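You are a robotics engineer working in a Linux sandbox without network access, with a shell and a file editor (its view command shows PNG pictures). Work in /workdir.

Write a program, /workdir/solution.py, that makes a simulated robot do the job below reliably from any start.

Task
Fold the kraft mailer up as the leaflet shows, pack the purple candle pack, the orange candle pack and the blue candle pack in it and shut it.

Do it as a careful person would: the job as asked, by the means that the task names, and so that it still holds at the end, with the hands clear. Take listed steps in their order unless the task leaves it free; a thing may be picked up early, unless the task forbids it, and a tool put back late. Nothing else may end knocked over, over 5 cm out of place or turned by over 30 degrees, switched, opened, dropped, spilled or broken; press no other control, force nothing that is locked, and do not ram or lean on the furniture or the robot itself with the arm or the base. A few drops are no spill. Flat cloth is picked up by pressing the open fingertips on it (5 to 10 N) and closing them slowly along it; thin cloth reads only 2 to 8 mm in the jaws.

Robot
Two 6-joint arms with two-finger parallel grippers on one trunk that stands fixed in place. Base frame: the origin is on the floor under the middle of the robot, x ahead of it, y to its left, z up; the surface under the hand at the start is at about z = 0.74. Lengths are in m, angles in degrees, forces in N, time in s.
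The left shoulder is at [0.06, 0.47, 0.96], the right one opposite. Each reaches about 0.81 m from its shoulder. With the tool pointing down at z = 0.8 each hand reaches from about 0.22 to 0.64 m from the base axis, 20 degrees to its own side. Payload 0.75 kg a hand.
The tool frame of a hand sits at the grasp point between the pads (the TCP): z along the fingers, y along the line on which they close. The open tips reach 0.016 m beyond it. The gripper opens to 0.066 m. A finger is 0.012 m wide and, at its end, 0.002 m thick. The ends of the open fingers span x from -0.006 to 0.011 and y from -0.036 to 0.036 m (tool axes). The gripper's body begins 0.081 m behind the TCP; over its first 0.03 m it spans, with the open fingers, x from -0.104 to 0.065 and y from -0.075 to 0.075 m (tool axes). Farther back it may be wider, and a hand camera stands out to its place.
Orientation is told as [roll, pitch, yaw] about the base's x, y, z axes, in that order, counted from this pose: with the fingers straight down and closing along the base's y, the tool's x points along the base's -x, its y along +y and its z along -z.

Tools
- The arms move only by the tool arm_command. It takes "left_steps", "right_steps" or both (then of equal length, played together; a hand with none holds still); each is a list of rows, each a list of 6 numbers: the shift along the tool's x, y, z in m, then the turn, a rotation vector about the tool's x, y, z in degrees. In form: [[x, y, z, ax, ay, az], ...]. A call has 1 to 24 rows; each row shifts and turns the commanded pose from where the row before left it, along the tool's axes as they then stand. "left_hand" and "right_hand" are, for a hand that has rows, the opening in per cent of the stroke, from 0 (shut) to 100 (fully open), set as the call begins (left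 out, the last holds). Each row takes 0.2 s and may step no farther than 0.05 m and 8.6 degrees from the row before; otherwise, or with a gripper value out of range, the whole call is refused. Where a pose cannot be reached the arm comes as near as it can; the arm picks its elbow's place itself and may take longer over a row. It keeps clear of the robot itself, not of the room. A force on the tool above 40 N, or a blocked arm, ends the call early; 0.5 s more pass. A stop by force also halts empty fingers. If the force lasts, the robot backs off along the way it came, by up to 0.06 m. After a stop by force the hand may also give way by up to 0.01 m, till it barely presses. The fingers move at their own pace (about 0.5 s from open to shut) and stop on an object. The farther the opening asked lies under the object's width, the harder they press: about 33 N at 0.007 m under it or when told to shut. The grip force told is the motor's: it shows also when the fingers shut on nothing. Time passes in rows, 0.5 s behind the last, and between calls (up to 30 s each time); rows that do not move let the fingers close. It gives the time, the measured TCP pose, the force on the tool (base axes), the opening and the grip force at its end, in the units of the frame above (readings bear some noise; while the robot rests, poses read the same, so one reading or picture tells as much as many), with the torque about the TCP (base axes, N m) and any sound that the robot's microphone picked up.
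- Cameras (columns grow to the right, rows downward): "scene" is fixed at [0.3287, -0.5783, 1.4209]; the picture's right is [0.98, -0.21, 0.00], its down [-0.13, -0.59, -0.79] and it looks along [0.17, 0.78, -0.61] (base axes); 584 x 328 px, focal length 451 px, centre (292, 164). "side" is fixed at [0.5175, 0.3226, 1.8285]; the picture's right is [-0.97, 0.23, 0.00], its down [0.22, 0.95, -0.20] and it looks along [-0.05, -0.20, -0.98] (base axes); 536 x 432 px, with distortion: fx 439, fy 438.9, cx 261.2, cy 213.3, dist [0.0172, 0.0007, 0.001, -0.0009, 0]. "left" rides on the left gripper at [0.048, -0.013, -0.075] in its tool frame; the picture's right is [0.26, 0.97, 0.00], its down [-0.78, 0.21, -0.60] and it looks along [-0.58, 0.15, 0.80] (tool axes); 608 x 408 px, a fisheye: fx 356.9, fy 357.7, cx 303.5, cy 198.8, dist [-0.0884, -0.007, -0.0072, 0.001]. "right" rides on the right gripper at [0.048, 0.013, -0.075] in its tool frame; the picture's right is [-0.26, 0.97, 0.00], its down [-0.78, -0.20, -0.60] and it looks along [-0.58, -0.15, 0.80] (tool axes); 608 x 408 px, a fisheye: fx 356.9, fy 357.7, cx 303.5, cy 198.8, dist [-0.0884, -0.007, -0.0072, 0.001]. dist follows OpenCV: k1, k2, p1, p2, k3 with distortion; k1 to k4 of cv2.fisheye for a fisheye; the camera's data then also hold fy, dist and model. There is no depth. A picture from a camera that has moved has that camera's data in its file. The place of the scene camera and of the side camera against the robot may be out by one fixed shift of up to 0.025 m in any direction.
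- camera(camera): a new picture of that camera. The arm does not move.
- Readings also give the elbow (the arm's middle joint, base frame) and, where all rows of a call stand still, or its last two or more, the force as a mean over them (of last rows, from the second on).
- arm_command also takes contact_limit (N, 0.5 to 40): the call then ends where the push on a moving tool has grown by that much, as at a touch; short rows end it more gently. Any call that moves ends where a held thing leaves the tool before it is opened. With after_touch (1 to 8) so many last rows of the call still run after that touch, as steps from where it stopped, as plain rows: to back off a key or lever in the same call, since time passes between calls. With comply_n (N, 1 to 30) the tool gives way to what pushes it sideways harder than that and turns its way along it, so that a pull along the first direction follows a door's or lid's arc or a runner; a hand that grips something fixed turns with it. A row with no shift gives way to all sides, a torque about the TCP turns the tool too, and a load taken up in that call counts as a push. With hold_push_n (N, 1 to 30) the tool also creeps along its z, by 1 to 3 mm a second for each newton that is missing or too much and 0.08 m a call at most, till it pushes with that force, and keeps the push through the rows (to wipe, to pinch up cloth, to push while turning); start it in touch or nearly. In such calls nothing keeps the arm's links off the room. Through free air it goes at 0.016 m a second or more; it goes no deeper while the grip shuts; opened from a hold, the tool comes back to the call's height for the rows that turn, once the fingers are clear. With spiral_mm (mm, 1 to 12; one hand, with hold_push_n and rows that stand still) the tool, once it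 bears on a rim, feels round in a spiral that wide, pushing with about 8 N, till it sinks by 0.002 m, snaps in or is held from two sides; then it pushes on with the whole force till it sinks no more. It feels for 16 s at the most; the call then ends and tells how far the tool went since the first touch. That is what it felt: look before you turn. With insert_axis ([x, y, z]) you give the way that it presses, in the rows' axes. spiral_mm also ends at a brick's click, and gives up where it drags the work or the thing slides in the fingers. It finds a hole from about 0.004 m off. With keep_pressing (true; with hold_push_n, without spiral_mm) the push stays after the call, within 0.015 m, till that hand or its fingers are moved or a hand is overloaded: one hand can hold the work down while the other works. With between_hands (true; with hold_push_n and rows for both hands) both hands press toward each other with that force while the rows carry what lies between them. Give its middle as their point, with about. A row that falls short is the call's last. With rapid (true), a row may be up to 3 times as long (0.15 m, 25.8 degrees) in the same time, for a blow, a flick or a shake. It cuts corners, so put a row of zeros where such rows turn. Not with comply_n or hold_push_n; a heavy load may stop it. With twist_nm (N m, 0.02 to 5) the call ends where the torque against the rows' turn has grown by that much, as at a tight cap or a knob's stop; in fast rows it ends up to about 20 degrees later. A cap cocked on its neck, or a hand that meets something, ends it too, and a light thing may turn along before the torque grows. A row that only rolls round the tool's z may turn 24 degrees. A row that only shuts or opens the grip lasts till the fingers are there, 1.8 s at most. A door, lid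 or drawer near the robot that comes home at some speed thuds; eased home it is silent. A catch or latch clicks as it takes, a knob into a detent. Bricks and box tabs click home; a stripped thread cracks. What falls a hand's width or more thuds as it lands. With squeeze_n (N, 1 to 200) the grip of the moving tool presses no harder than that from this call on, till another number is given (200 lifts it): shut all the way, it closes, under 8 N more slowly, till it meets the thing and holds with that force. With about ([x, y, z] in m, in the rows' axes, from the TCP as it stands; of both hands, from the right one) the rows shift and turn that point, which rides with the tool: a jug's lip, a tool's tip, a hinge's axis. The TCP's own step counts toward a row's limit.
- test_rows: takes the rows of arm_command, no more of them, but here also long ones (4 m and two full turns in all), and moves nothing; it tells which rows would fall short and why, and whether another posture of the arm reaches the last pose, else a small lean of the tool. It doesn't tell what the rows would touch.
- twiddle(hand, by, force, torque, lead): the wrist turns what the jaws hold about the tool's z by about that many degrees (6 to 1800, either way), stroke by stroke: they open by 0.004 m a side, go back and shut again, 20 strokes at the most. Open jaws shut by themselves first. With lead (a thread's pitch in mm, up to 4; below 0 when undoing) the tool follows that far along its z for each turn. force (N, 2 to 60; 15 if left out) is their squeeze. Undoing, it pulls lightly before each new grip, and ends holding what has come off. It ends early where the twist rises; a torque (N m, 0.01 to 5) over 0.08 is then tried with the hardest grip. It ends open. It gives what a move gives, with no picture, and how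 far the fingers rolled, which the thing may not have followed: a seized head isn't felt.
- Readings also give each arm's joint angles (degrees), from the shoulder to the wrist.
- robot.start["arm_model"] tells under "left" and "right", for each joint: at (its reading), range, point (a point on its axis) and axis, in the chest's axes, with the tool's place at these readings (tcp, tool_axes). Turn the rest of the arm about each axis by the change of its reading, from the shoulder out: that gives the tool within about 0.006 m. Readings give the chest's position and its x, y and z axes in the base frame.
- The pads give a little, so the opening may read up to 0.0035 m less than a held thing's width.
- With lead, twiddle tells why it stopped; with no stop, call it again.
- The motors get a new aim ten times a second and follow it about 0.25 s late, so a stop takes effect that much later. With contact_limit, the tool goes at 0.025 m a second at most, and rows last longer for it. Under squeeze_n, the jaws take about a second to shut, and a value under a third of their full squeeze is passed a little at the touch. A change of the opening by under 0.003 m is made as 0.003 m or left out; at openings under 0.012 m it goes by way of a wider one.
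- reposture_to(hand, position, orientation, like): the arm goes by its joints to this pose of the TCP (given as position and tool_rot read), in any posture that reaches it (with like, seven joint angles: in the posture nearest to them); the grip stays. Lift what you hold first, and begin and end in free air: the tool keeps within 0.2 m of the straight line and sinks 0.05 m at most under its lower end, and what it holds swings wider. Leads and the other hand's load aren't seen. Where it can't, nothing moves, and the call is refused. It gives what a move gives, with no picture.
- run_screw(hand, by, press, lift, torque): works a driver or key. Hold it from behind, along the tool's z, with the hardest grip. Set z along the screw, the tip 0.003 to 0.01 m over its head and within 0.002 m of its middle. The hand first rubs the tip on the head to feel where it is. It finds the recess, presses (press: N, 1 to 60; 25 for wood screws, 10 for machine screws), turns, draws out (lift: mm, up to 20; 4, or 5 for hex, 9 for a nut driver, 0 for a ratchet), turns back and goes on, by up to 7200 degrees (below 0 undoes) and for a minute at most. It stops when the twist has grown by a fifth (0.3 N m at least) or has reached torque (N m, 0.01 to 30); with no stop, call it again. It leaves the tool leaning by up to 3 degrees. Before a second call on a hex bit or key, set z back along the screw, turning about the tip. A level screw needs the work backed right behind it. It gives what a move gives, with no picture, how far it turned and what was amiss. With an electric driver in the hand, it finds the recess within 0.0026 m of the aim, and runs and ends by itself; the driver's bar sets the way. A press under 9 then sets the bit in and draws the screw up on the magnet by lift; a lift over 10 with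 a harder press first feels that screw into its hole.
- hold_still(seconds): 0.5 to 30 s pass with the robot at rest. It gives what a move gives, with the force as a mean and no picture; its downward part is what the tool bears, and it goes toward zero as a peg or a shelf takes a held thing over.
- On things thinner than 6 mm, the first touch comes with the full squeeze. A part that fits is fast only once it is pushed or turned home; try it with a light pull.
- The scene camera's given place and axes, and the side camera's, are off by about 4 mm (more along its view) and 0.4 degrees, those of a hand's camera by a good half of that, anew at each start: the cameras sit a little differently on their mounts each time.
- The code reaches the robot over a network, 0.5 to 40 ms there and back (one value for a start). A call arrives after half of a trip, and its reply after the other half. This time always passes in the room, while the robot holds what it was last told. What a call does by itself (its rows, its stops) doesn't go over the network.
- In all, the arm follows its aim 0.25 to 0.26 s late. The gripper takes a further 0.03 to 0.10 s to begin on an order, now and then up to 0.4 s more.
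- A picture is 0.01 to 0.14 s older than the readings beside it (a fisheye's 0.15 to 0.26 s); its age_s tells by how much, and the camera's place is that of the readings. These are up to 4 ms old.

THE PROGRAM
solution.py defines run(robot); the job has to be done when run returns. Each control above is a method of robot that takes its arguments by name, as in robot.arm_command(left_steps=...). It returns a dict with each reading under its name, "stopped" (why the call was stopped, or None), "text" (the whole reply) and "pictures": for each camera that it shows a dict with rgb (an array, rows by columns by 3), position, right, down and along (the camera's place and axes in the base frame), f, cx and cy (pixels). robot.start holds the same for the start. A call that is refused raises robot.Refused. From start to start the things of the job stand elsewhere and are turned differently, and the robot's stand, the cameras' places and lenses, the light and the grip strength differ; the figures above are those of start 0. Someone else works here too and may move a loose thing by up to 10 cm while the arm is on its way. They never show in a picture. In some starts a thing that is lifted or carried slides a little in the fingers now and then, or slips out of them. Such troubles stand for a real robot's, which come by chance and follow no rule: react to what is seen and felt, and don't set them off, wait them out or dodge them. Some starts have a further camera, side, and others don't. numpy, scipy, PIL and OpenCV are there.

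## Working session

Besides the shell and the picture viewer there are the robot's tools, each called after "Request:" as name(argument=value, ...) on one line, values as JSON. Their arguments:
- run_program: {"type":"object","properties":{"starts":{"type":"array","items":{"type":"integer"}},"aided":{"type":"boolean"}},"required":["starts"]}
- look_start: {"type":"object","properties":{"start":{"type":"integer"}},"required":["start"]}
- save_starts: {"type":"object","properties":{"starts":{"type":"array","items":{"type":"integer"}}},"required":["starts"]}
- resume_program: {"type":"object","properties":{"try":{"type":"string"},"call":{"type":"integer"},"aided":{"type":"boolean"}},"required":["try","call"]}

Start 0 reads:
clock: 0.0
left_position: [0.3553, 0.2203, 0.9748]
left_tool_rot: [0.8, 0.7, -0.3]
left_contact_force: [-0.6, -0.3, 0.2]
left_wrist_torque: [0.01, 0.01, 0.02]
left_finger_gap: 0.066
left_gripper_force: 0.1
left_joint angles: [40.3, 7.8, 0.0, 96.6, -0.1, 76.7, 40.0]
left_elbow: [0.1361, 0.4051, 1.2489]
right_position: [0.2839, -0.048, 1.0372]
right_tool_rot: [-1.0, 0.6, 0.4]
right_contact_force: [0.4, 0.1, 0.3]
right_wrist_torque: [0.01, -0.04, 0.03]
right_finger_gap: 0.066
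right_gripper_force: 0.1
right_joint angles: [62.0, 25.7, 0.0, 58.1, 0.1, 97.4, 61.5]
right_elbow: [0.1458, -0.3081, 1.205]
chest position: [-0.0001, 0.0, 0.96]
chest axes: [[1.0, 0.0, 0.0], [0.0, 1.0, 0.0], [0.0, 0.0, 1.0]]
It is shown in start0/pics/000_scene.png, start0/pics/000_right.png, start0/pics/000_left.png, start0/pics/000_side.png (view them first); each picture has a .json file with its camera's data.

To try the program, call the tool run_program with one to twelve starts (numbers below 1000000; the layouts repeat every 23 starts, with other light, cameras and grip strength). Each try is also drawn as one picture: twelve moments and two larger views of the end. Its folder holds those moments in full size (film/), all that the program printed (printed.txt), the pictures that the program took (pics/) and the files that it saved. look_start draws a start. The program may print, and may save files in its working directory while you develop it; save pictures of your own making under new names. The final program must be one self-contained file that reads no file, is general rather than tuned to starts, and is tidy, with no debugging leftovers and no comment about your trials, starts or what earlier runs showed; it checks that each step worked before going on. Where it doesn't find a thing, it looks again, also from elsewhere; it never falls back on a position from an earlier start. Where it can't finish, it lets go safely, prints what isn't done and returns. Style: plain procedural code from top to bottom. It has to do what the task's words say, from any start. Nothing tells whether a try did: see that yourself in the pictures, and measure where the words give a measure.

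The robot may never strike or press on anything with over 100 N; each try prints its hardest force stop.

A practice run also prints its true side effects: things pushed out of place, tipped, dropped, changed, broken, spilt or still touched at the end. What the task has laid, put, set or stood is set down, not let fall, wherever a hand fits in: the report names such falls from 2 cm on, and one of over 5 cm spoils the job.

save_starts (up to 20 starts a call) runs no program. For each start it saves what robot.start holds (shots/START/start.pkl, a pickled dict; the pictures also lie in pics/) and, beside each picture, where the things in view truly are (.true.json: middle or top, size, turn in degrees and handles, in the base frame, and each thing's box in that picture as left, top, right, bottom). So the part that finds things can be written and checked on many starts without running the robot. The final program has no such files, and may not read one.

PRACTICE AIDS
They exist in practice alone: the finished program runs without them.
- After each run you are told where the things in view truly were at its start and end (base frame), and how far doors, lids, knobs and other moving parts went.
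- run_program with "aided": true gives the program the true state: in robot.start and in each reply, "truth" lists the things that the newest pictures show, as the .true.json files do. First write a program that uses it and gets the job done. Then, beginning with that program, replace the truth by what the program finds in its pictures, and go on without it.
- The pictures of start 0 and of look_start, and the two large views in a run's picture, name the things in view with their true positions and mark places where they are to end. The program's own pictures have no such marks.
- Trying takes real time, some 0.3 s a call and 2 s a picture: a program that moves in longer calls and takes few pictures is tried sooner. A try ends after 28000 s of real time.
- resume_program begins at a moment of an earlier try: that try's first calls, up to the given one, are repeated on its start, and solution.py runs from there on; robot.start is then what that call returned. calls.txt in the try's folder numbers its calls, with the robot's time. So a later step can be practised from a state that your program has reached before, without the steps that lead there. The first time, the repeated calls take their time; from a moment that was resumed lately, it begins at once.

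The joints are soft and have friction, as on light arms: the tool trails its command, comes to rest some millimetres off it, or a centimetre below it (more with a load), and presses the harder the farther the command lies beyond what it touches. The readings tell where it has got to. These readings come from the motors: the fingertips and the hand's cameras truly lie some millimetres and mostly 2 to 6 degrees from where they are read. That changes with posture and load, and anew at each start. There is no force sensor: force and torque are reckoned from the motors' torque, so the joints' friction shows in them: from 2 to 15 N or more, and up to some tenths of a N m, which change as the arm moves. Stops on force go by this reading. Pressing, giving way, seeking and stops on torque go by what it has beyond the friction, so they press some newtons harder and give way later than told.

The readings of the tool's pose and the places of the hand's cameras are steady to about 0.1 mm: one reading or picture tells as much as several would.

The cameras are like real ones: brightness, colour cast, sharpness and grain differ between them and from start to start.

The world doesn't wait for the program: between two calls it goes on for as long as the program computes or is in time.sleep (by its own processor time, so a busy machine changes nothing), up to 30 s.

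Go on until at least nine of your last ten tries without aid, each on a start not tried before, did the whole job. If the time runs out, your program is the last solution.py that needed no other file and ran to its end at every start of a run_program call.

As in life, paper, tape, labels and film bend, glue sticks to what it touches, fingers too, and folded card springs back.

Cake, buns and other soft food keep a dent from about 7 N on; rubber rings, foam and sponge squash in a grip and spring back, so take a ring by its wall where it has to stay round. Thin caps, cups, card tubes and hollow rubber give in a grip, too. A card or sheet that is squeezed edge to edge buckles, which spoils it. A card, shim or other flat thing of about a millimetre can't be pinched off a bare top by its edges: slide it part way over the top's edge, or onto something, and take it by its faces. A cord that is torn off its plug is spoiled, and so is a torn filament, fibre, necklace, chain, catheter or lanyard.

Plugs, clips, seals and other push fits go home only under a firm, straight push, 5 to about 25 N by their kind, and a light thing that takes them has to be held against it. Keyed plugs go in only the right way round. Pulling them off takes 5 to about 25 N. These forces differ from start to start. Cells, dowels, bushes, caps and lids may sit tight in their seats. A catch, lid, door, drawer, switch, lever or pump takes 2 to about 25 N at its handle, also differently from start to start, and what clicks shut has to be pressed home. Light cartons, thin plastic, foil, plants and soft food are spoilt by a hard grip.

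```bash
cd /workdir; ls -laR . | head -60; cat start0/pics/*.json | head -150; nproc; free -g; python3 -V
```

```text
.:
total 16
drwxr-xr-x  4 agent agent 4096 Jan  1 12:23 .
drwxr-xr-x 22 root  root  4096 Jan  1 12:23 ..
drwxr-xr-x  2 agent agent 4096 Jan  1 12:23 pics
drwxr-xr-x  3 agent agent 4096 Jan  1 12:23 start0

./pics:
total 8
drwxr-xr-x 2 agent agent 4096 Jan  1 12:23 .
drwxr-xr-x 4 agent agent 4096 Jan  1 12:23 ..

./start0:
total 12
drwxr-xr-x 3 agent agent 4096 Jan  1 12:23 .
drwxr-xr-x 4 agent agent 4096 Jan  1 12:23 ..
drwxr-xr-x 2 agent agent 4096 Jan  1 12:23 pics

./start0/pics:
total 1360
drwxr-xr-x 2 agent agent   4096 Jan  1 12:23 .
drwxr-xr-x 3 agent agent   4096 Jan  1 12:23 ..
-rw-r--r-- 1 agent agent    272 Jan  1  1970 000_left.json
-rw-r--r-- 1 agent agent 351610 Jan  1  1970 000_left.png
-rw-r--r-- 1 agent agent    273 Jan  1  1970 000_right.json
-rw-r--r-- 1 agent agent 331088 Jan  1  1970 000_right.png
-rw-r--r-- 1 agent agent    193 Jan  1  1970 000_scene.json
-rw-r--r-- 1 agent agent 289122 Jan  1  1970 000_scene.png
-rw-r--r-- 1 agent agent    274 Jan  1  1970 000_side.json
-rw-r--r-- 1 agent agent 390671 Jan  1  1970 000_side.png
{"position": [0.3082, 0.2058, 1.0494], "right": [-0.2514, 0.9677, 0.0157], "down": [0.7844, 0.1942, 0.5892], "along": [0.5671, 0.1604, -0.8079], "f": 356.9, "cx": 303.5, "cy": 198.8, "fy": 357.7, "dist": [-0.0884, -0.007, -0.0072, 0.001], "model": "fisheye", "age_s": 0.2}{"position": [0.2365, -0.0343, 1.1126], "right": [0.2487, 0.9684, -0.02], "down": [0.7838, -0.1891, 0.5916], "along": [0.5691, -0.1627, -0.806], "f": 356.9, "cx": 303.5, "cy": 198.8, "fy": 357.7, "dist": [-0.0884, -0.007, -0.0072, 0.001], "model": "fisheye", "age_s": 0.22}{"position": [0.3287, -0.5783, 1.4209], "right": [0.9771, -0.213, 0.0],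 "down": [-0.1297, -0.595, -0.7932], "along": [0.1689, 0.775, -0.609], "f": 450.6, "cx": 292.0, "cy": 164.0, "age_s": 0.1}{"position": [0.5175, 0.3226, 1.8285], "right": [-0.9736, 0.2285, 0.0], "down": [0.2238, 0.9536, -0.2015], "along": [-0.046, -0.1962, -0.9795], "f": 439.0, "cx": 261.2, "cy": 213.3, "fy": 438.9, "dist": [0.0172, 0.0007, 0.001, -0.0009, 0], "model": "radial", "age_s": 0.043}2
               total        used        free      shared  buff/cache   available
Mem:               3           0           3           0           0           3
Swap:              0           0           0
Python 3.13.15
```

View /workdir/start0/pics/000_scene.png

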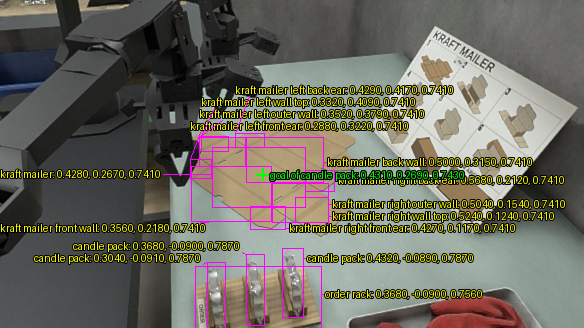

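View /workdir/start0/pics/000_side.png

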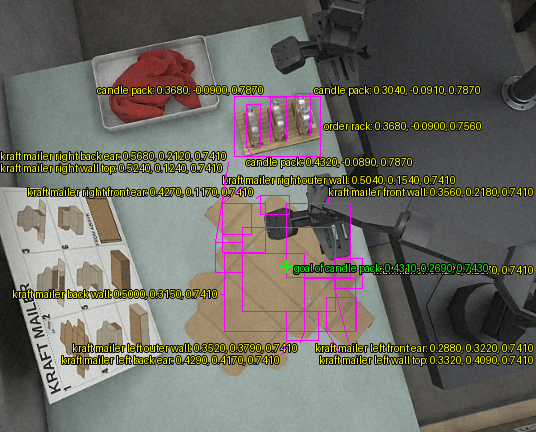

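View /workdir/start0/pics/000_left.png

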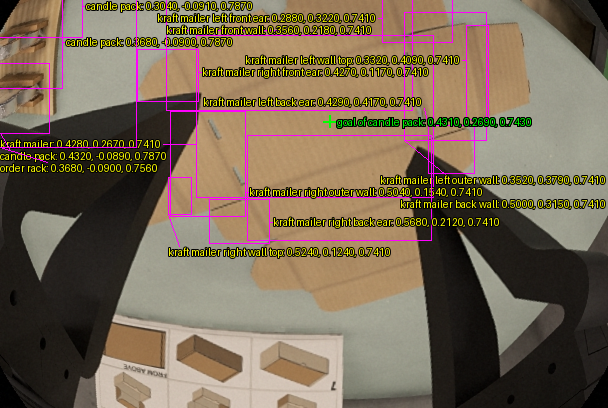

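View /workdir/start0/pics/000_right.png

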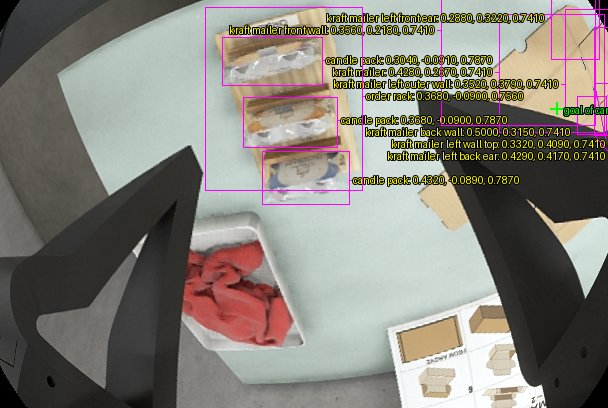

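Request:
save_starts(starts=[0,1,2,3,4,5,6,7,8,9,10,11,12,13,14,15,16,17,18,19])

```text
shots/0: start.pkl, pics/000_scene.true.json, pics/000_right.true.json, pics/000_left.true.json, pics/000_side.true.json
shots/1: start.pkl, pics/000_scene.true.json, pics/000_right.true.json, pics/000_left.true.json, pics/000_side.true.json
shots/2: start.pkl, pics/000_scene.true.json, pics/000_right.true.json, pics/000_left.true.json, pics/000_side.true.json
shots/3: start.pkl, pics/000_scene.true.json, pics/000_right.true.json, pics/000_left.true.json, pics/000_side.true.json
shots/4: start.pkl, pics/000_scene.true.json, pics/000_right.true.json, pics/000_left.true.json, pics/000_side.true.json
shots/5: start.pkl, pics/000_scene.true.json, pics/000_right.true.json, pics/000_left.true.json, pics/000_side.true.json
shots/6: start.pkl, pics/000_scene.true.json, pics/000_right.true.json, pics/000_left.true.json, pics/000_side.true.json
shots/7: start.pkl, pics/000_scene.true.json, pics/000_right.true.json, pics/000_left.true.json, pics/000_side.true.json
shots/8: start.pkl, pics/000_scene.true.json, pics/000_right.true.json, pics/000_left.true.json, pics/000_side.true.json
shots/9: start.pkl, pics/000_scene.true.json, pics/000_right.true.json, pics/000_left.true.json, pics/000_side.true.json
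shots/10: start.pkl, pics/000_scene.true.json, pics/000_right.true.json, pics/000_left.true.json, pics/000_side.true.json
shots/11: start.pkl, pics/000_scene.true.json, pics/000_right.true.json, pics/000_left.true.json, pics/000_side.true.json
shots/12: start.pkl, pics/000_scene.true.json, pics/000_right.true.json, pics/000_left.true.json, pics/000_side.true.json
shots/13: start.pkl, pics/000_scene.true.json, pics/000_right.true.json, pics/000_left.true.json, pics/000_side.true.json
shots/14: start.pkl, pics/000_scene.true.json, pics/000_right.true.json, pics/000_left.true.json, pics/000_side.true.json
shots/15: start.pkl, pics/000_scene.true.json, pics/000_right.true.json, pics/000_left.true.json, pics/000_side.true.json
shots/16: start.pkl, pics/000_scene.true.json, pics/000_right.true.json, pics/000_left.true.json, pics/000_side.true.json
shots/17: start.pkl, pics/000_scene.true.json, pics/000_right.true.json, pics/000_left.true.json, pics/000_side.true.json
shots/18: start.pkl, pics/000_scene.true.json, pics/000_right.true.json, pics/000_left.true.json, pics/000_side.true.json
shots/19: start.pkl, pics/000_scene.true.json, pics/000_right.true.json, pics/000_left.true.json, pics/000_side.true.json
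```

```bash
cd /workdir; ls -R shots | head -40; python3 -c "
import json
for c in ['scene','side']:
    import glob
    for f in glob.glob('shots/0/pics/*%s*.true.json'%c):
        print(f); print(json.dumps(json.load(open(f)),indent=0)[:6000].replace('\n',' '))
"
```

```text
shots:
0
1
10
11
12
13
14
15
16
17
18
19
2
3
4
5
6
7
8
9

shots/0:
pics
start.pkl

shots/0/pics:
000_left.json
000_left.png
000_left.true.json
000_right.json
000_right.png
000_right.true.json
000_scene.json
000_scene.png
000_scene.true.json
000_side.json
000_side.png
000_side.true.json

shots/0/pics/000_scene.true.json
{ "time_s": 0.0, "things": [ { "name": "kraft mailer", "centre": [ 0.428, 0.267, 0.741 ], "size": [ 0.206, 0.108, 0.003 ], "yaw": -56.0, "tilt": 0, "foot_top_z": [ 0.74, 0.743 ], "box": [ 212, 147, 305, 207 ] }, { "name": "candle pack", "centre": [ 0.304, -0.091, 0.787 ], "size": [ 0.08, 0.075, 0.017 ], "yaw": -89.0, "tilt": 90, "foot_top_z": [ 0.749, 0.824 ], "box": [ 207, 262, 225, 328 ] }, { "name": "kraft mailer inside", "top": [ 0.431, 0.269, 0.743 ], "size": [ 0.162, 0.081 ], "yaw": -56.0 }, { "name": "candle pack", "centre": [ 0.368, -0.09, 0.787 ], "size": [ 0.08, 0.075, 0.017 ], "yaw": -89.0, "tilt": 90, "foot_top_z": [ 0.749, 0.824 ], "box": [ 246, 254, 264, 325 ] }, { "name": "candle pack", "centre": [ 0.432, -0.089, 0.787 ], "size": [ 0.08, 0.075, 0.017 ], "yaw": -89.0, "tilt": 90, "foot_top_z": [ 0.749, 0.824 ], "box": [ 282, 248, 303, 317 ] }, { "name": "kraft mailer front wall", "centre": [ 0.356, 0.218, 0.741 ], "moves": "turns", "axis": [ -0.56, 0.83, 0.0 ], "pivot": [ 0.383, 0.237, 0.741 ], "now": 0.0, "shut_open": [ 90.0, 0.0 ], "box": [ 191, 166, 271, 221 ] }, { "name": "kraft mailer left front ear", "centre": [ 0.288, 0.322, 0.741 ], "handles": [ [ 0.281, 0.339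, 0.741 ] ], "moves": "turns", "axis": [ 0.83, 0.56, 0.0 ], "pivot": [ 0.3, 0.301, 0.741 ], "now": -0.0, "shut_open": [ 90.0, 0.0 ], "box": [ 190, 159, 211, 178 ] }, { "name": "kraft mailer right front ear", "centre": [ 0.427, 0.117, 0.741 ], "handles": [ [ 0.44, 0.104, 0.741 ] ], "moves": "turns", "axis": [ -0.83, -0.56, 0.0 ], "pivot": [ 0.412, 0.135, 0.741 ], "now": -0.0, "shut_open": [ 90.0, 0.0 ], "box": [ 250, 206, 285, 229 ] }, { "name": "kraft mailer left outer wall", "centre": [ 0.352, 0.379, 0.741 ], "moves": "turns", "axis": [ 0.83, 0.56, 0.0 ], "pivot": [ 0.37, 0.352, 0.741 ], "now": -0.0, "shut_open": [ 90.0, 0.0 ], "box": [ 199, 137, 245, 166 ] }, { "name": "kraft mailer right outer wall", "centre": [ 0.504, 0.154, 0.741 ], "moves": "turns", "axis": [ -0.83, -0.56, 0.0 ], "pivot": [ 0.486, 0.181, 0.741 ], "now": -0.0, "shut_open": [ 90.0, 0.0 ], "box": [ 272, 183, 328, 222 ] }, { "name": "kraft mailer back wall", "centre": [ 0.5, 0.315, 0.741 ], "moves": "turns", "axis": [ 0.56, -0.83, 0.0 ], "pivot": [ 0.473, 0.297, 0.741 ], "now": -0.0, "shut_open": [ 90.0, 0.0 ], "box": [ 246, 137, 323, 182 ] }, { "name": "kraft mailer left wall top", "centre": [ 0.332, 0.409, 0.741 ], "moves": "turns", "axis": [ 0.83, 0.56, 0.0 ], "pivot": [ 0.334, 0.406, 0.741 ], "now": 0.0, "shut_open": [ 90.0, 0.0 ], "box": [ 201, 136, 228, 151 ] }, { "name": "order rack", "centre": [ 0.368, -0.09, 0.756 ], "size": [ 0.12, 0.2, 0.033 ], "yaw": -89.0, "tilt": 0, "foot_top_z": [ 0.74, 0.773 ], "box": [ 195, 266, 321, 328 ] }, { "name": "kraft mailer right wall top", "centre": [ 0.524, 0.124, 0.741 ], "moves": "turns", "axis": [ -0.83, -0.56, 0.0 ], "pivot": [ 0.522, 0.127, 0.741 ], "now": 0.0, "shut_open": [ 90.0, 0.0 ], "box": [ 295, 197, 328, 222 ] }, { "name": "kraft mailer left back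 ear", "centre": [ 0.429, 0.417, 0.741 ], "handles": [ [ 0.416, 0.43, 0.741 ] ], "moves": "turns", "axis": [ 0.83, 0.56, 0.0 ], "pivot": [ 0.444, 0.398, 0.741 ], "now": 0.0, "shut_open": [ 90.0, 0.0 ], "box": [ 235, 133, 264, 147 ] }, { "name": "kraft mailer right back ear", "centre": [ 0.568, 0.212, 0.741 ], "handles": [ [ 0.575, 0.195, 0.741 ] ], "moves": "turns", "axis": [ -0.83, -0.56, 0.0 ], "pivot": [ 0.556, 0.233, 0.741 ], "now": 0.0, "shut_open": [ 90.0, 0.0 ], "box": [ 305, 170, 334, 191 ] } ] }
shots/0/pics/000_side.true.json
{ "time_s": 0.0, "things": [ { "name": "kraft mailer", "centre": [ 0.428, 0.267, 0.741 ], "size": [ 0.206, 0.108, 0.003 ], "yaw": -56.0, "tilt": 0, "foot_top_z": [ 0.74, 0.743 ], "box": [ 242, 227, 335, 311 ] }, { "name": "candle pack", "centre": [ 0.304, -0.091, 0.787 ], "size": [ 0.08, 0.075, 0.017 ], "yaw": -89.0, "tilt": 90, "foot_top_z": [ 0.749, 0.824 ], "box": [ 295, 93, 310, 135 ] }, { "name": "kraft mailer inside", "top": [ 0.431, 0.269, 0.743 ], "size": [ 0.162, 0.081 ], "yaw": -56.0 }, { "name": "candle pack", "centre": [ 0.368, -0.09, 0.787 ], "size": [ 0.08, 0.075, 0.017 ], "yaw": -89.0, "tilt": 90, "foot_top_z": [ 0.749, 0.824 ], "box": [ 270, 97, 286, 141 ] }, { "name": "candle pack", "centre": [ 0.432, -0.089, 0.787 ], "size": [ 0.08, 0.075, 0.017 ], "yaw": -89.0, "tilt": 90, "foot_top_z": [ 0.749, 0.824 ], "box": [ 246, 104, 260, 147 ] }, { "name": "kraft mailer front wall", "centre": [ 0.356, 0.218, 0.741 ], "moves": "turns", "axis": [ -0.56, 0.83, 0.0 ], "pivot": [ 0.383, 0.237, 0.741 ], "now": 0.0, "shut_open": [ 90.0, 0.0 ], "box": [ 286, 203, 350, 277 ] }, { "name": "kraft mailer left front ear", "centre": [ 0.288, 0.322, 0.741 ], "handles": [ [ 0.281, 0.339, 0.741 ] ], "moves": "turns", "axis": [ 0.83, 0.56, 0.0 ], "pivot":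 [ 0.3, 0.301, 0.741 ], "now": -0.0, "shut_open": [ 90.0, 0.0 ], "box": [ 334, 258, 362, 288 ] }, { "name": "kraft mailer right front ear", "centre": [ 0.427, 0.117, 0.741 ], "handles": [ [ 0.44, 0.104, 0.741 ] ], "moves": "turns", "axis": [ -0.83, -0.56, 0.0 ], "pivot": [ 0.412, 0.135, 0.741 ], "now": -0.0, "shut_open": [ 90.0, 0.0 ], "box": [ 260, 195, 289, 214 ] }, { "name": "kraft mailer left outer wall", "centre": [ 0.352, 0.379, 0.741 ], "moves": "turns", "axis": [ 0.83, 0.56, 0.0 ], "pivot": [ 0.37, 0.352, 0.741 ], "now": -0.0, "shut_open": [ 90.0, 0.0 ], "box": [ 304, 278, 355, 331 ] }, { "name": "kraft mailer right outer wall", "centre": [ 0.504, 0.154, 0.741 ], "moves": "turns", "axis": [ -0.83, -0.56, 0.0 ], "pivot": [ 0.486, 0.181, 0.741 ], "now": -0.0, "shut_open": [ 90.0, 0.0 ], "box": [ 222, 203, 265, 252 ] }, { "name": "kraft mailer back wall", "centre": [ 0.5, 0.315, 0.741 ], "moves": "turns", "axis": [ 0.56, -0.83, 0.0 ], "pivot": [ 0.473, 0.297, 0.741 ], "now": -0.0, "shut_open": [ 90.0, 0.0 ], "box": [ 224, 253, 304, 331 ] }, { "name": "kraft mailer left wall top", "centre": [ 0.332, 0.409, 0.741 ], "moves": "turns", "axis": [ 0.83, 0.56, 0.0 ], "pivot": [ 0.334, 0.406, 0.741 ], "now": 0.0, "shut_open": [ 90.0, 0.0 ], "box": [ 326, 297, 356, 331 ] }, { "name": "order rack", "centre": [ 0.368, -0.09, 0.756 ], "size": [ 0.12, 0.2, 0.033 ], "yaw": -89.0, "tilt": 0, "foot_top_z": [ 0.74, 0.773 ], "box": [ 234, 96, 320, 156 ] }, { "name": "kraft mailer right wall top", "centre": [ 0.524, 0.124, 0.741 ], "moves": "turns", "axis": [ -0.83, -0.56, 0.0 ], "pivot": [ 0.522, 0.127, 0.741 ], "now": 0.0, "shut_open": [ 90.0, 0.0 ], "box": [ 222, 203, 251, 234 ] }, { "name": "kraft mailer left back ear", "centre": [ 0.429, 0.417, 0.741 ], "handles": [ [ 0.416, 0.43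, 0.741 ] ], "moves": "turns", "axis": [ 0.83, 0.56, 0.0 ], "pivot": [ 0.444, 0.398, 0.741 ], "now": 0.0, "shut_open": [ 90.0, 0.0 ], "box": [ 286, 311, 318, 340 ] }, { "name": "kraft mailer right back ear", "centre": [ 0.568, 0.212, 0.741 ], "handles": [ [ 0.575, 0.195, 0.741 ] ], "moves": "turns", "axis": [ -0.83, -0.56, 0.0 ], "pivot": [ 0.556, 0.233, 0.741 ], "now": 0.0, "shut_open": [ 90.0, 0.0 ], "box": [ 215, 242, 242, 272 ] } ] }
```

Request:
save_starts(starts=[20,21,22])

```text
shots/20: start.pkl, pics/000_scene.true.json, pics/000_right.true.json, pics/000_left.true.json, pics/000_side.true.json
shots/21: start.pkl, pics/000_scene.true.json, pics/000_right.true.json, pics/000_left.true.json, pics/000_side.true.json
shots/22: start.pkl, pics/000_scene.true.json, pics/000_right.true.json, pics/000_left.true.json, pics/000_side.true.json
```

```bash
cd /workdir; python3 -c "
import json,glob,pickle
import numpy as np
for s in range(20):
    th={}
    for f in glob.glob('shots/%d/pics/*.true.json'%s):
        for t in json.load(open(f))['things']:
            k=t['name']
            if k=='candle pack': k+=str(t['centre'])
            th[k]=t
    m=th['kraft mailer'];r=th.get('order rack')
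    d=pickle.load(open('shots/%d/start.pkl'%s,'rb'))
    print(s,m['centre'],m['yaw'],m['size'],'rack',r and r['centre'],r and r['yaw'],r and r['size'],[ (t['size']) for k,t in th.items() if k.startswith('candle')][:1],len([k for k in th if k.startswith('candle')]), list(d['pictures']), len(th))
print(d.keys())
for k,v in d.items():
    if k!='pictures': print(k,v)
print(set(th))
"
```

```text
0 [0.428, 0.267, 0.741] -56.0 [0.206, 0.108, 0.003] rack [0.368, -0.09, 0.756] -89.0 [0.12, 0.2, 0.033] [[0.08, 0.075, 0.017]] 3 ['scene', 'right', 'left', 'side'] 16
1 [0.422, 0.154, 0.741] -55.0 [0.206, 0.108, 0.003] rack [0.383, -0.22, 0.756] 174.0 [0.12, 0.2, 0.033] [[0.08, 0.075, 0.017]] 3 ['scene', 'right', 'left', 'side'] 16
2 [0.355, 0.121, 0.741] -125.0 [0.206, 0.108, 0.003] rack [0.381, -0.311, 0.756] -90.0 [0.12, 0.2, 0.033] [[0.08, 0.075, 0.017]] 3 ['scene', 'right', 'left', 'side'] 16
3 [0.362, 0.038, 0.741] -51.0 [0.206, 0.108, 0.003] rack [0.322, -0.327, 0.756] -179.0 [0.12, 0.2, 0.033] [[0.08, 0.075, 0.017]] 3 ['scene', 'right', 'left', 'side'] 16
4 [0.423, 0.273, 0.741] -76.0 [0.206, 0.108, 0.003] rack [0.36, -0.103, 0.756] -81.0 [0.12, 0.2, 0.033] [[0.08, 0.075, 0.017]] 3 ['scene', 'right', 'left', 'side'] 16
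5 [0.409, 0.261, 0.741] -60.0 [0.206, 0.108, 0.003] rack [0.356, -0.086, 0.756] -105.0 [0.12, 0.2, 0.033] [[0.08, 0.075, 0.017]] 3 ['scene', 'right', 'left', 'side'] 16
6 [0.365, 0.181, 0.741] -99.0 [0.206, 0.108, 0.003] rack None None None [[0.08, 0.075, 0.017]] 3 ['scene', 'right', 'left', 'side'] 16
7 [0.334, 0.185, 0.741] -109.0 [0.206, 0.108, 0.003] rack [0.369, -0.162, 0.756] -79.0 [0.12, 0.2, 0.033] [[0.08, 0.075, 0.017]] 3 ['scene', 'right', 'left', 'side'] 16
8 [0.355, 0.211, 0.741] -59.0 [0.206, 0.108, 0.003] rack [0.352, -0.152, 0.756] -99.0 [0.12, 0.2, 0.033] [[0.08, 0.075, 0.017]] 3 ['scene', 'right', 'left', 'side'] 16
9 [0.378, 0.242, 0.741] -66.0 [0.206, 0.108, 0.003] rack [0.35, -0.094, 0.756] -96.0 [0.12, 0.2, 0.033] [[0.08, 0.075, 0.017]] 3 ['scene', 'right', 'left', 'side'] 16
10 [0.437, 0.205, 0.741] -59.0 [0.206, 0.108, 0.003] rack [0.379, -0.104, 0.756] -91.0 [0.12, 0.2, 0.033] [[0.08, 0.075, 0.017]] 3 ['scene', 'right', 'left', 'side'] 16
11 [0.357, 0.204, 0.741] -61.0 [0.206, 0.108, 0.003] rack [0.37, -0.167, 0.756] -94.0 [0.12, 0.2, 0.033] [[0.08, 0.075, 0.017]] 3 ['scene', 'right', 'left', 'side'] 16
12 [0.398, 0.108, 0.741] -59.0 [0.206, 0.108, 0.003] rack [0.433, -0.21, 0.756] -88.0 [0.12, 0.2, 0.033] [[0.08, 0.075, 0.017]] 3 ['scene', 'right', 'left', 'side'] 16
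13 [0.425, 0.197, 0.741] -64.0 [0.206, 0.108, 0.003] rack [0.376, -0.103, 0.756] -95.0 [0.12, 0.2, 0.033] [[0.08, 0.075, 0.017]] 3 ['scene', 'right', 'left', 'side'] 16
14 [0.46, 0.298, 0.741] -55.0 [0.206, 0.108, 0.003] rack [0.429, -0.077, 0.756] -30.0 [0.12, 0.2, 0.033] [[0.08, 0.075, 0.017]] 3 ['scene', 'right', 'left', 'side'] 16
15 [0.384, 0.218, 0.741] -90.0 [0.206, 0.108, 0.003] rack [0.336, -0.131, 0.756] -94.0 [0.12, 0.2, 0.033] [[0.08, 0.075, 0.017]] 3 ['scene', 'right', 'left', 'side'] 16
16 [0.347, 0.079, 0.741] -63.0 [0.206, 0.108, 0.003] rack [0.364, -0.259, 0.756] -90.0 [0.12, 0.2, 0.033] [[0.08, 0.075, 0.017]] 3 ['scene', 'right', 'left', 'side'] 16
17 [0.441, 0.218, 0.741] -66.0 [0.206, 0.108, 0.003] rack [0.396, -0.159, 0.756] 46.0 [0.12, 0.2, 0.033] [[0.08, 0.075, 0.017]] 3 ['scene', 'right', 'left', 'side'] 16
18 [0.335, 0.27, 0.741] -73.0 [0.206, 0.108, 0.003] rack [0.355, -0.109, 0.756] 96.0 [0.12, 0.2, 0.033] [[0.08, 0.075, 0.017]] 3 ['scene', 'right', 'left', 'side'] 16
19 [0.431, 0.234, 0.741] -59.0 [0.206, 0.108, 0.003] rack [0.346, -0.125, 0.756] -88.0 [0.12, 0.2, 0.033] [[0.08, 0.075, 0.017]] 3 ['scene', 'right', 'left', 'side'] 16
dict_keys(['stopped', 'text', 'clock', 'left_position', 'left_tool_rot', 'left_contact_force', 'left_wrist_torque', 'left_finger_gap', 'left_gripper_force', 'left_joint angles', 'left_elbow', 'right_position', 'right_tool_rot', 'right_contact_force', 'right_wrist_torque', 'right_finger_gap', 'right_gripper_force', 'right_joint angles', 'right_elbow', 'chest position', 'chest axes', 'pictures', 'arm_model'])
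stopped None
text clock: 0.0
left_position: [0.3789, 0.2763, 1.0726]
left_tool_rot: [0.6, 1.1, -0.1]
left_contact_force: [-0.4, -0.1, 0.1]
left_wrist_torque: [0.04, 0.01, 0.01]
left_finger_gap: 0.0659
left_gripper_force: 0.0
left_joint angles: [31.2, 3.5, 0.0, 83.3, 0.1, 94.4, 31.1]
left_elbow: [0.1269, 0.4298, 1.256]
right_position: [0.2785, -0.0781, 1.0643]
right_tool_rot: [-1.1, 0.6, 0.2]
right_contact_force: [1.2, 0.2, -0.4]
right_wrist_torque: [0.03, 0.03, 0.0]
right_finger_gap: 0.0659
right_gripper_force: 0.1
right_joint angles: [60.9, 19.5, 0.0, 62.7, 0.0, 99.1, 60.7]
right_elbow: [0.136, -0.3339, 1.223]
chest position: [-0.0, 0.0, 0.9601]
chest axes: [[1.0, 0.0, 0.0], [0.0, 1.0, 0.0], [0.0, 0.0, 1.0]]
clock 0.0
left_position [0.3789, 0.2763, 1.0726]
left_tool_rot [0.6, 1.1, -0.1]
left_contact_force [-0.4, -0.1, 0.1]
left_wrist_torque [0.04, 0.01, 0.01]
left_finger_gap 0.0659
left_gripper_force 0.0
left_joint angles [31.2, 3.5, 0.0, 83.3, 0.1, 94.4, 31.1]
left_elbow [0.1269, 0.4298, 1.256]
right_position [0.2785, -0.0781, 1.0643]
right_tool_rot [-1.1, 0.6, 0.2]
right_contact_force [1.2, 0.2, -0.4]
right_wrist_torque [0.03, 0.03, 0.0]
right_finger_gap 0.0659
right_gripper_force 0.1
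right_joint angles [60.9, 19.5, 0.0, 62.7, 0.0, 99.1, 60.7]
right_elbow [0.136, -0.3339, 1.223]
chest position [-0.0, 0.0, 0.9601]
chest axes [[1.0, 0.0, 0.0], [0.0, 1.0, 0.0], [0.0, 0.0, 1.0]]
arm_model {'left': {'at': [31.25, 3.53, 0.0, 83.32, 0.09, 94.43, 31.09], 'range': [[-175.0, 175.0], [-104.0, 70.0], [0.0, 0.0], [2.0, 178.0], [-175.0, 175.0], [-105.0, 126.0], [-175.0, 175.0]], 'point': [[0.06, 0.47, -0.048], [0.06, 0.47, 0.0], [0.06, 0.47, 0.0], [0.1266, 0.4296, 0.2958], [0.2973, 0.326, 0.3068], [0.3827, 0.2742, 0.3123], [0.3806, 0.2753, 0.2076]], 'axis': [[0.0, 0.0, -1.0], [0.5187, 0.8549, 0.0], [0.0, 0.0, 0.0], [0.5187, 0.8549, 0.0], [-0.8536, 0.518, -0.055], [0.5188, 0.8549, -0.0015], [0.0198, -0.0103, 0.9998]], 'slides': [False, False, False, False, False, False, False], 'tcp': [0.3788, 0.2763, 0.1126], 'tool_axes': [[-0.9998, 0.002, 0.0191], [0.0021, 0.9999, 0.0102], [-0.019, 0.0103, -0.9998]]}, 'right': {'at': [60.88, 19.46, 0.0, 62.71, 0.0, 99.14, 60.65], 'range': [[-175.0, 175.0], [-104.0, 70.0], [0.0, 0.0], [2.0, 178.0], [-175.0, 175.0], [-105.0, 126.0], [-175.0, 175.0]], 'point': [[0.06, -0.47, -0.0481], [0.06, -0.47, 0.0], [0.06, -0.47, 0.0], [0.136, -0.3336, 0.263], [0.2324, -0.1605, 0.2902], [0.2806, -0.074, 0.3039], [0.2794, -0.0761, 0.1991]], 'axis': [[0.0, 0.0, 1.0], [-0.8736, 0.4867, 0.0], [0.0, 0.0, 0.0], [-0.8736, 0.4867, 0.0], [0.4821, 0.8655, 0.1362], [-0.8736, 0.4867, 0.0], [-0.0112, -0.02, -0.9997]], 'slides': [False, False, False, False, False, False, False], 'tcp': [0.2785, -0.078, 0.1042], 'tool_axes': [[-0.9999, -0.0031, 0.0104], [-0.0033, 0.9998, -0.02], [-0.0104, -0.02, -0.9997]]}}
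{'candle pack[0.41, -0.122, 0.787]', 'candle pack[0.346, -0.125, 0.787]', 'kraft mailer inside', 'kraft mailer front wall', 'kraft mailer left inner wall', 'kraft mailer left lid wing', 'kraft mailer left wall top', 'kraft mailer right outer wall', 'kraft mailer back wall', 'kraft mailer right front ear', 'candle pack[0.282, -0.127, 0.787]', 'kraft mailer', 'order rack', 'kraft mailer left back ear', 'kraft mailer left outer wall', 'kraft mailer left front ear'}
```

```bash
cd /workdir; python3 -c "
from PIL import Image
ims=[Image.open('shots/%d/pics/000_scene.png'%s) for s in range(12)]
print([i.size for i in ims])
W=Image.new('RGB',(640*3,400*4))
for i,m in enumerate(ims): W.paste(m,(640*(i%3),400*(i//3)))
W.save('m1.png')
a=Image.open('shots/0/pics/000_scene.png'); a.resize((a.width*3,a.height*3),Image.LANCZOS).save('m2.png')
a=Image.open('shots/0/pics/000_side.png'); a.resize((a.width*3,a.height*3),Image.LANCZOS).save('m3.png')
"
```

```text
[(584, 328), (584, 328), (584, 328), (584, 328), (584, 328), (584, 328), (584, 328), (584, 328), (584, 328), (584, 328), (584, 328), (584, 328)]
```

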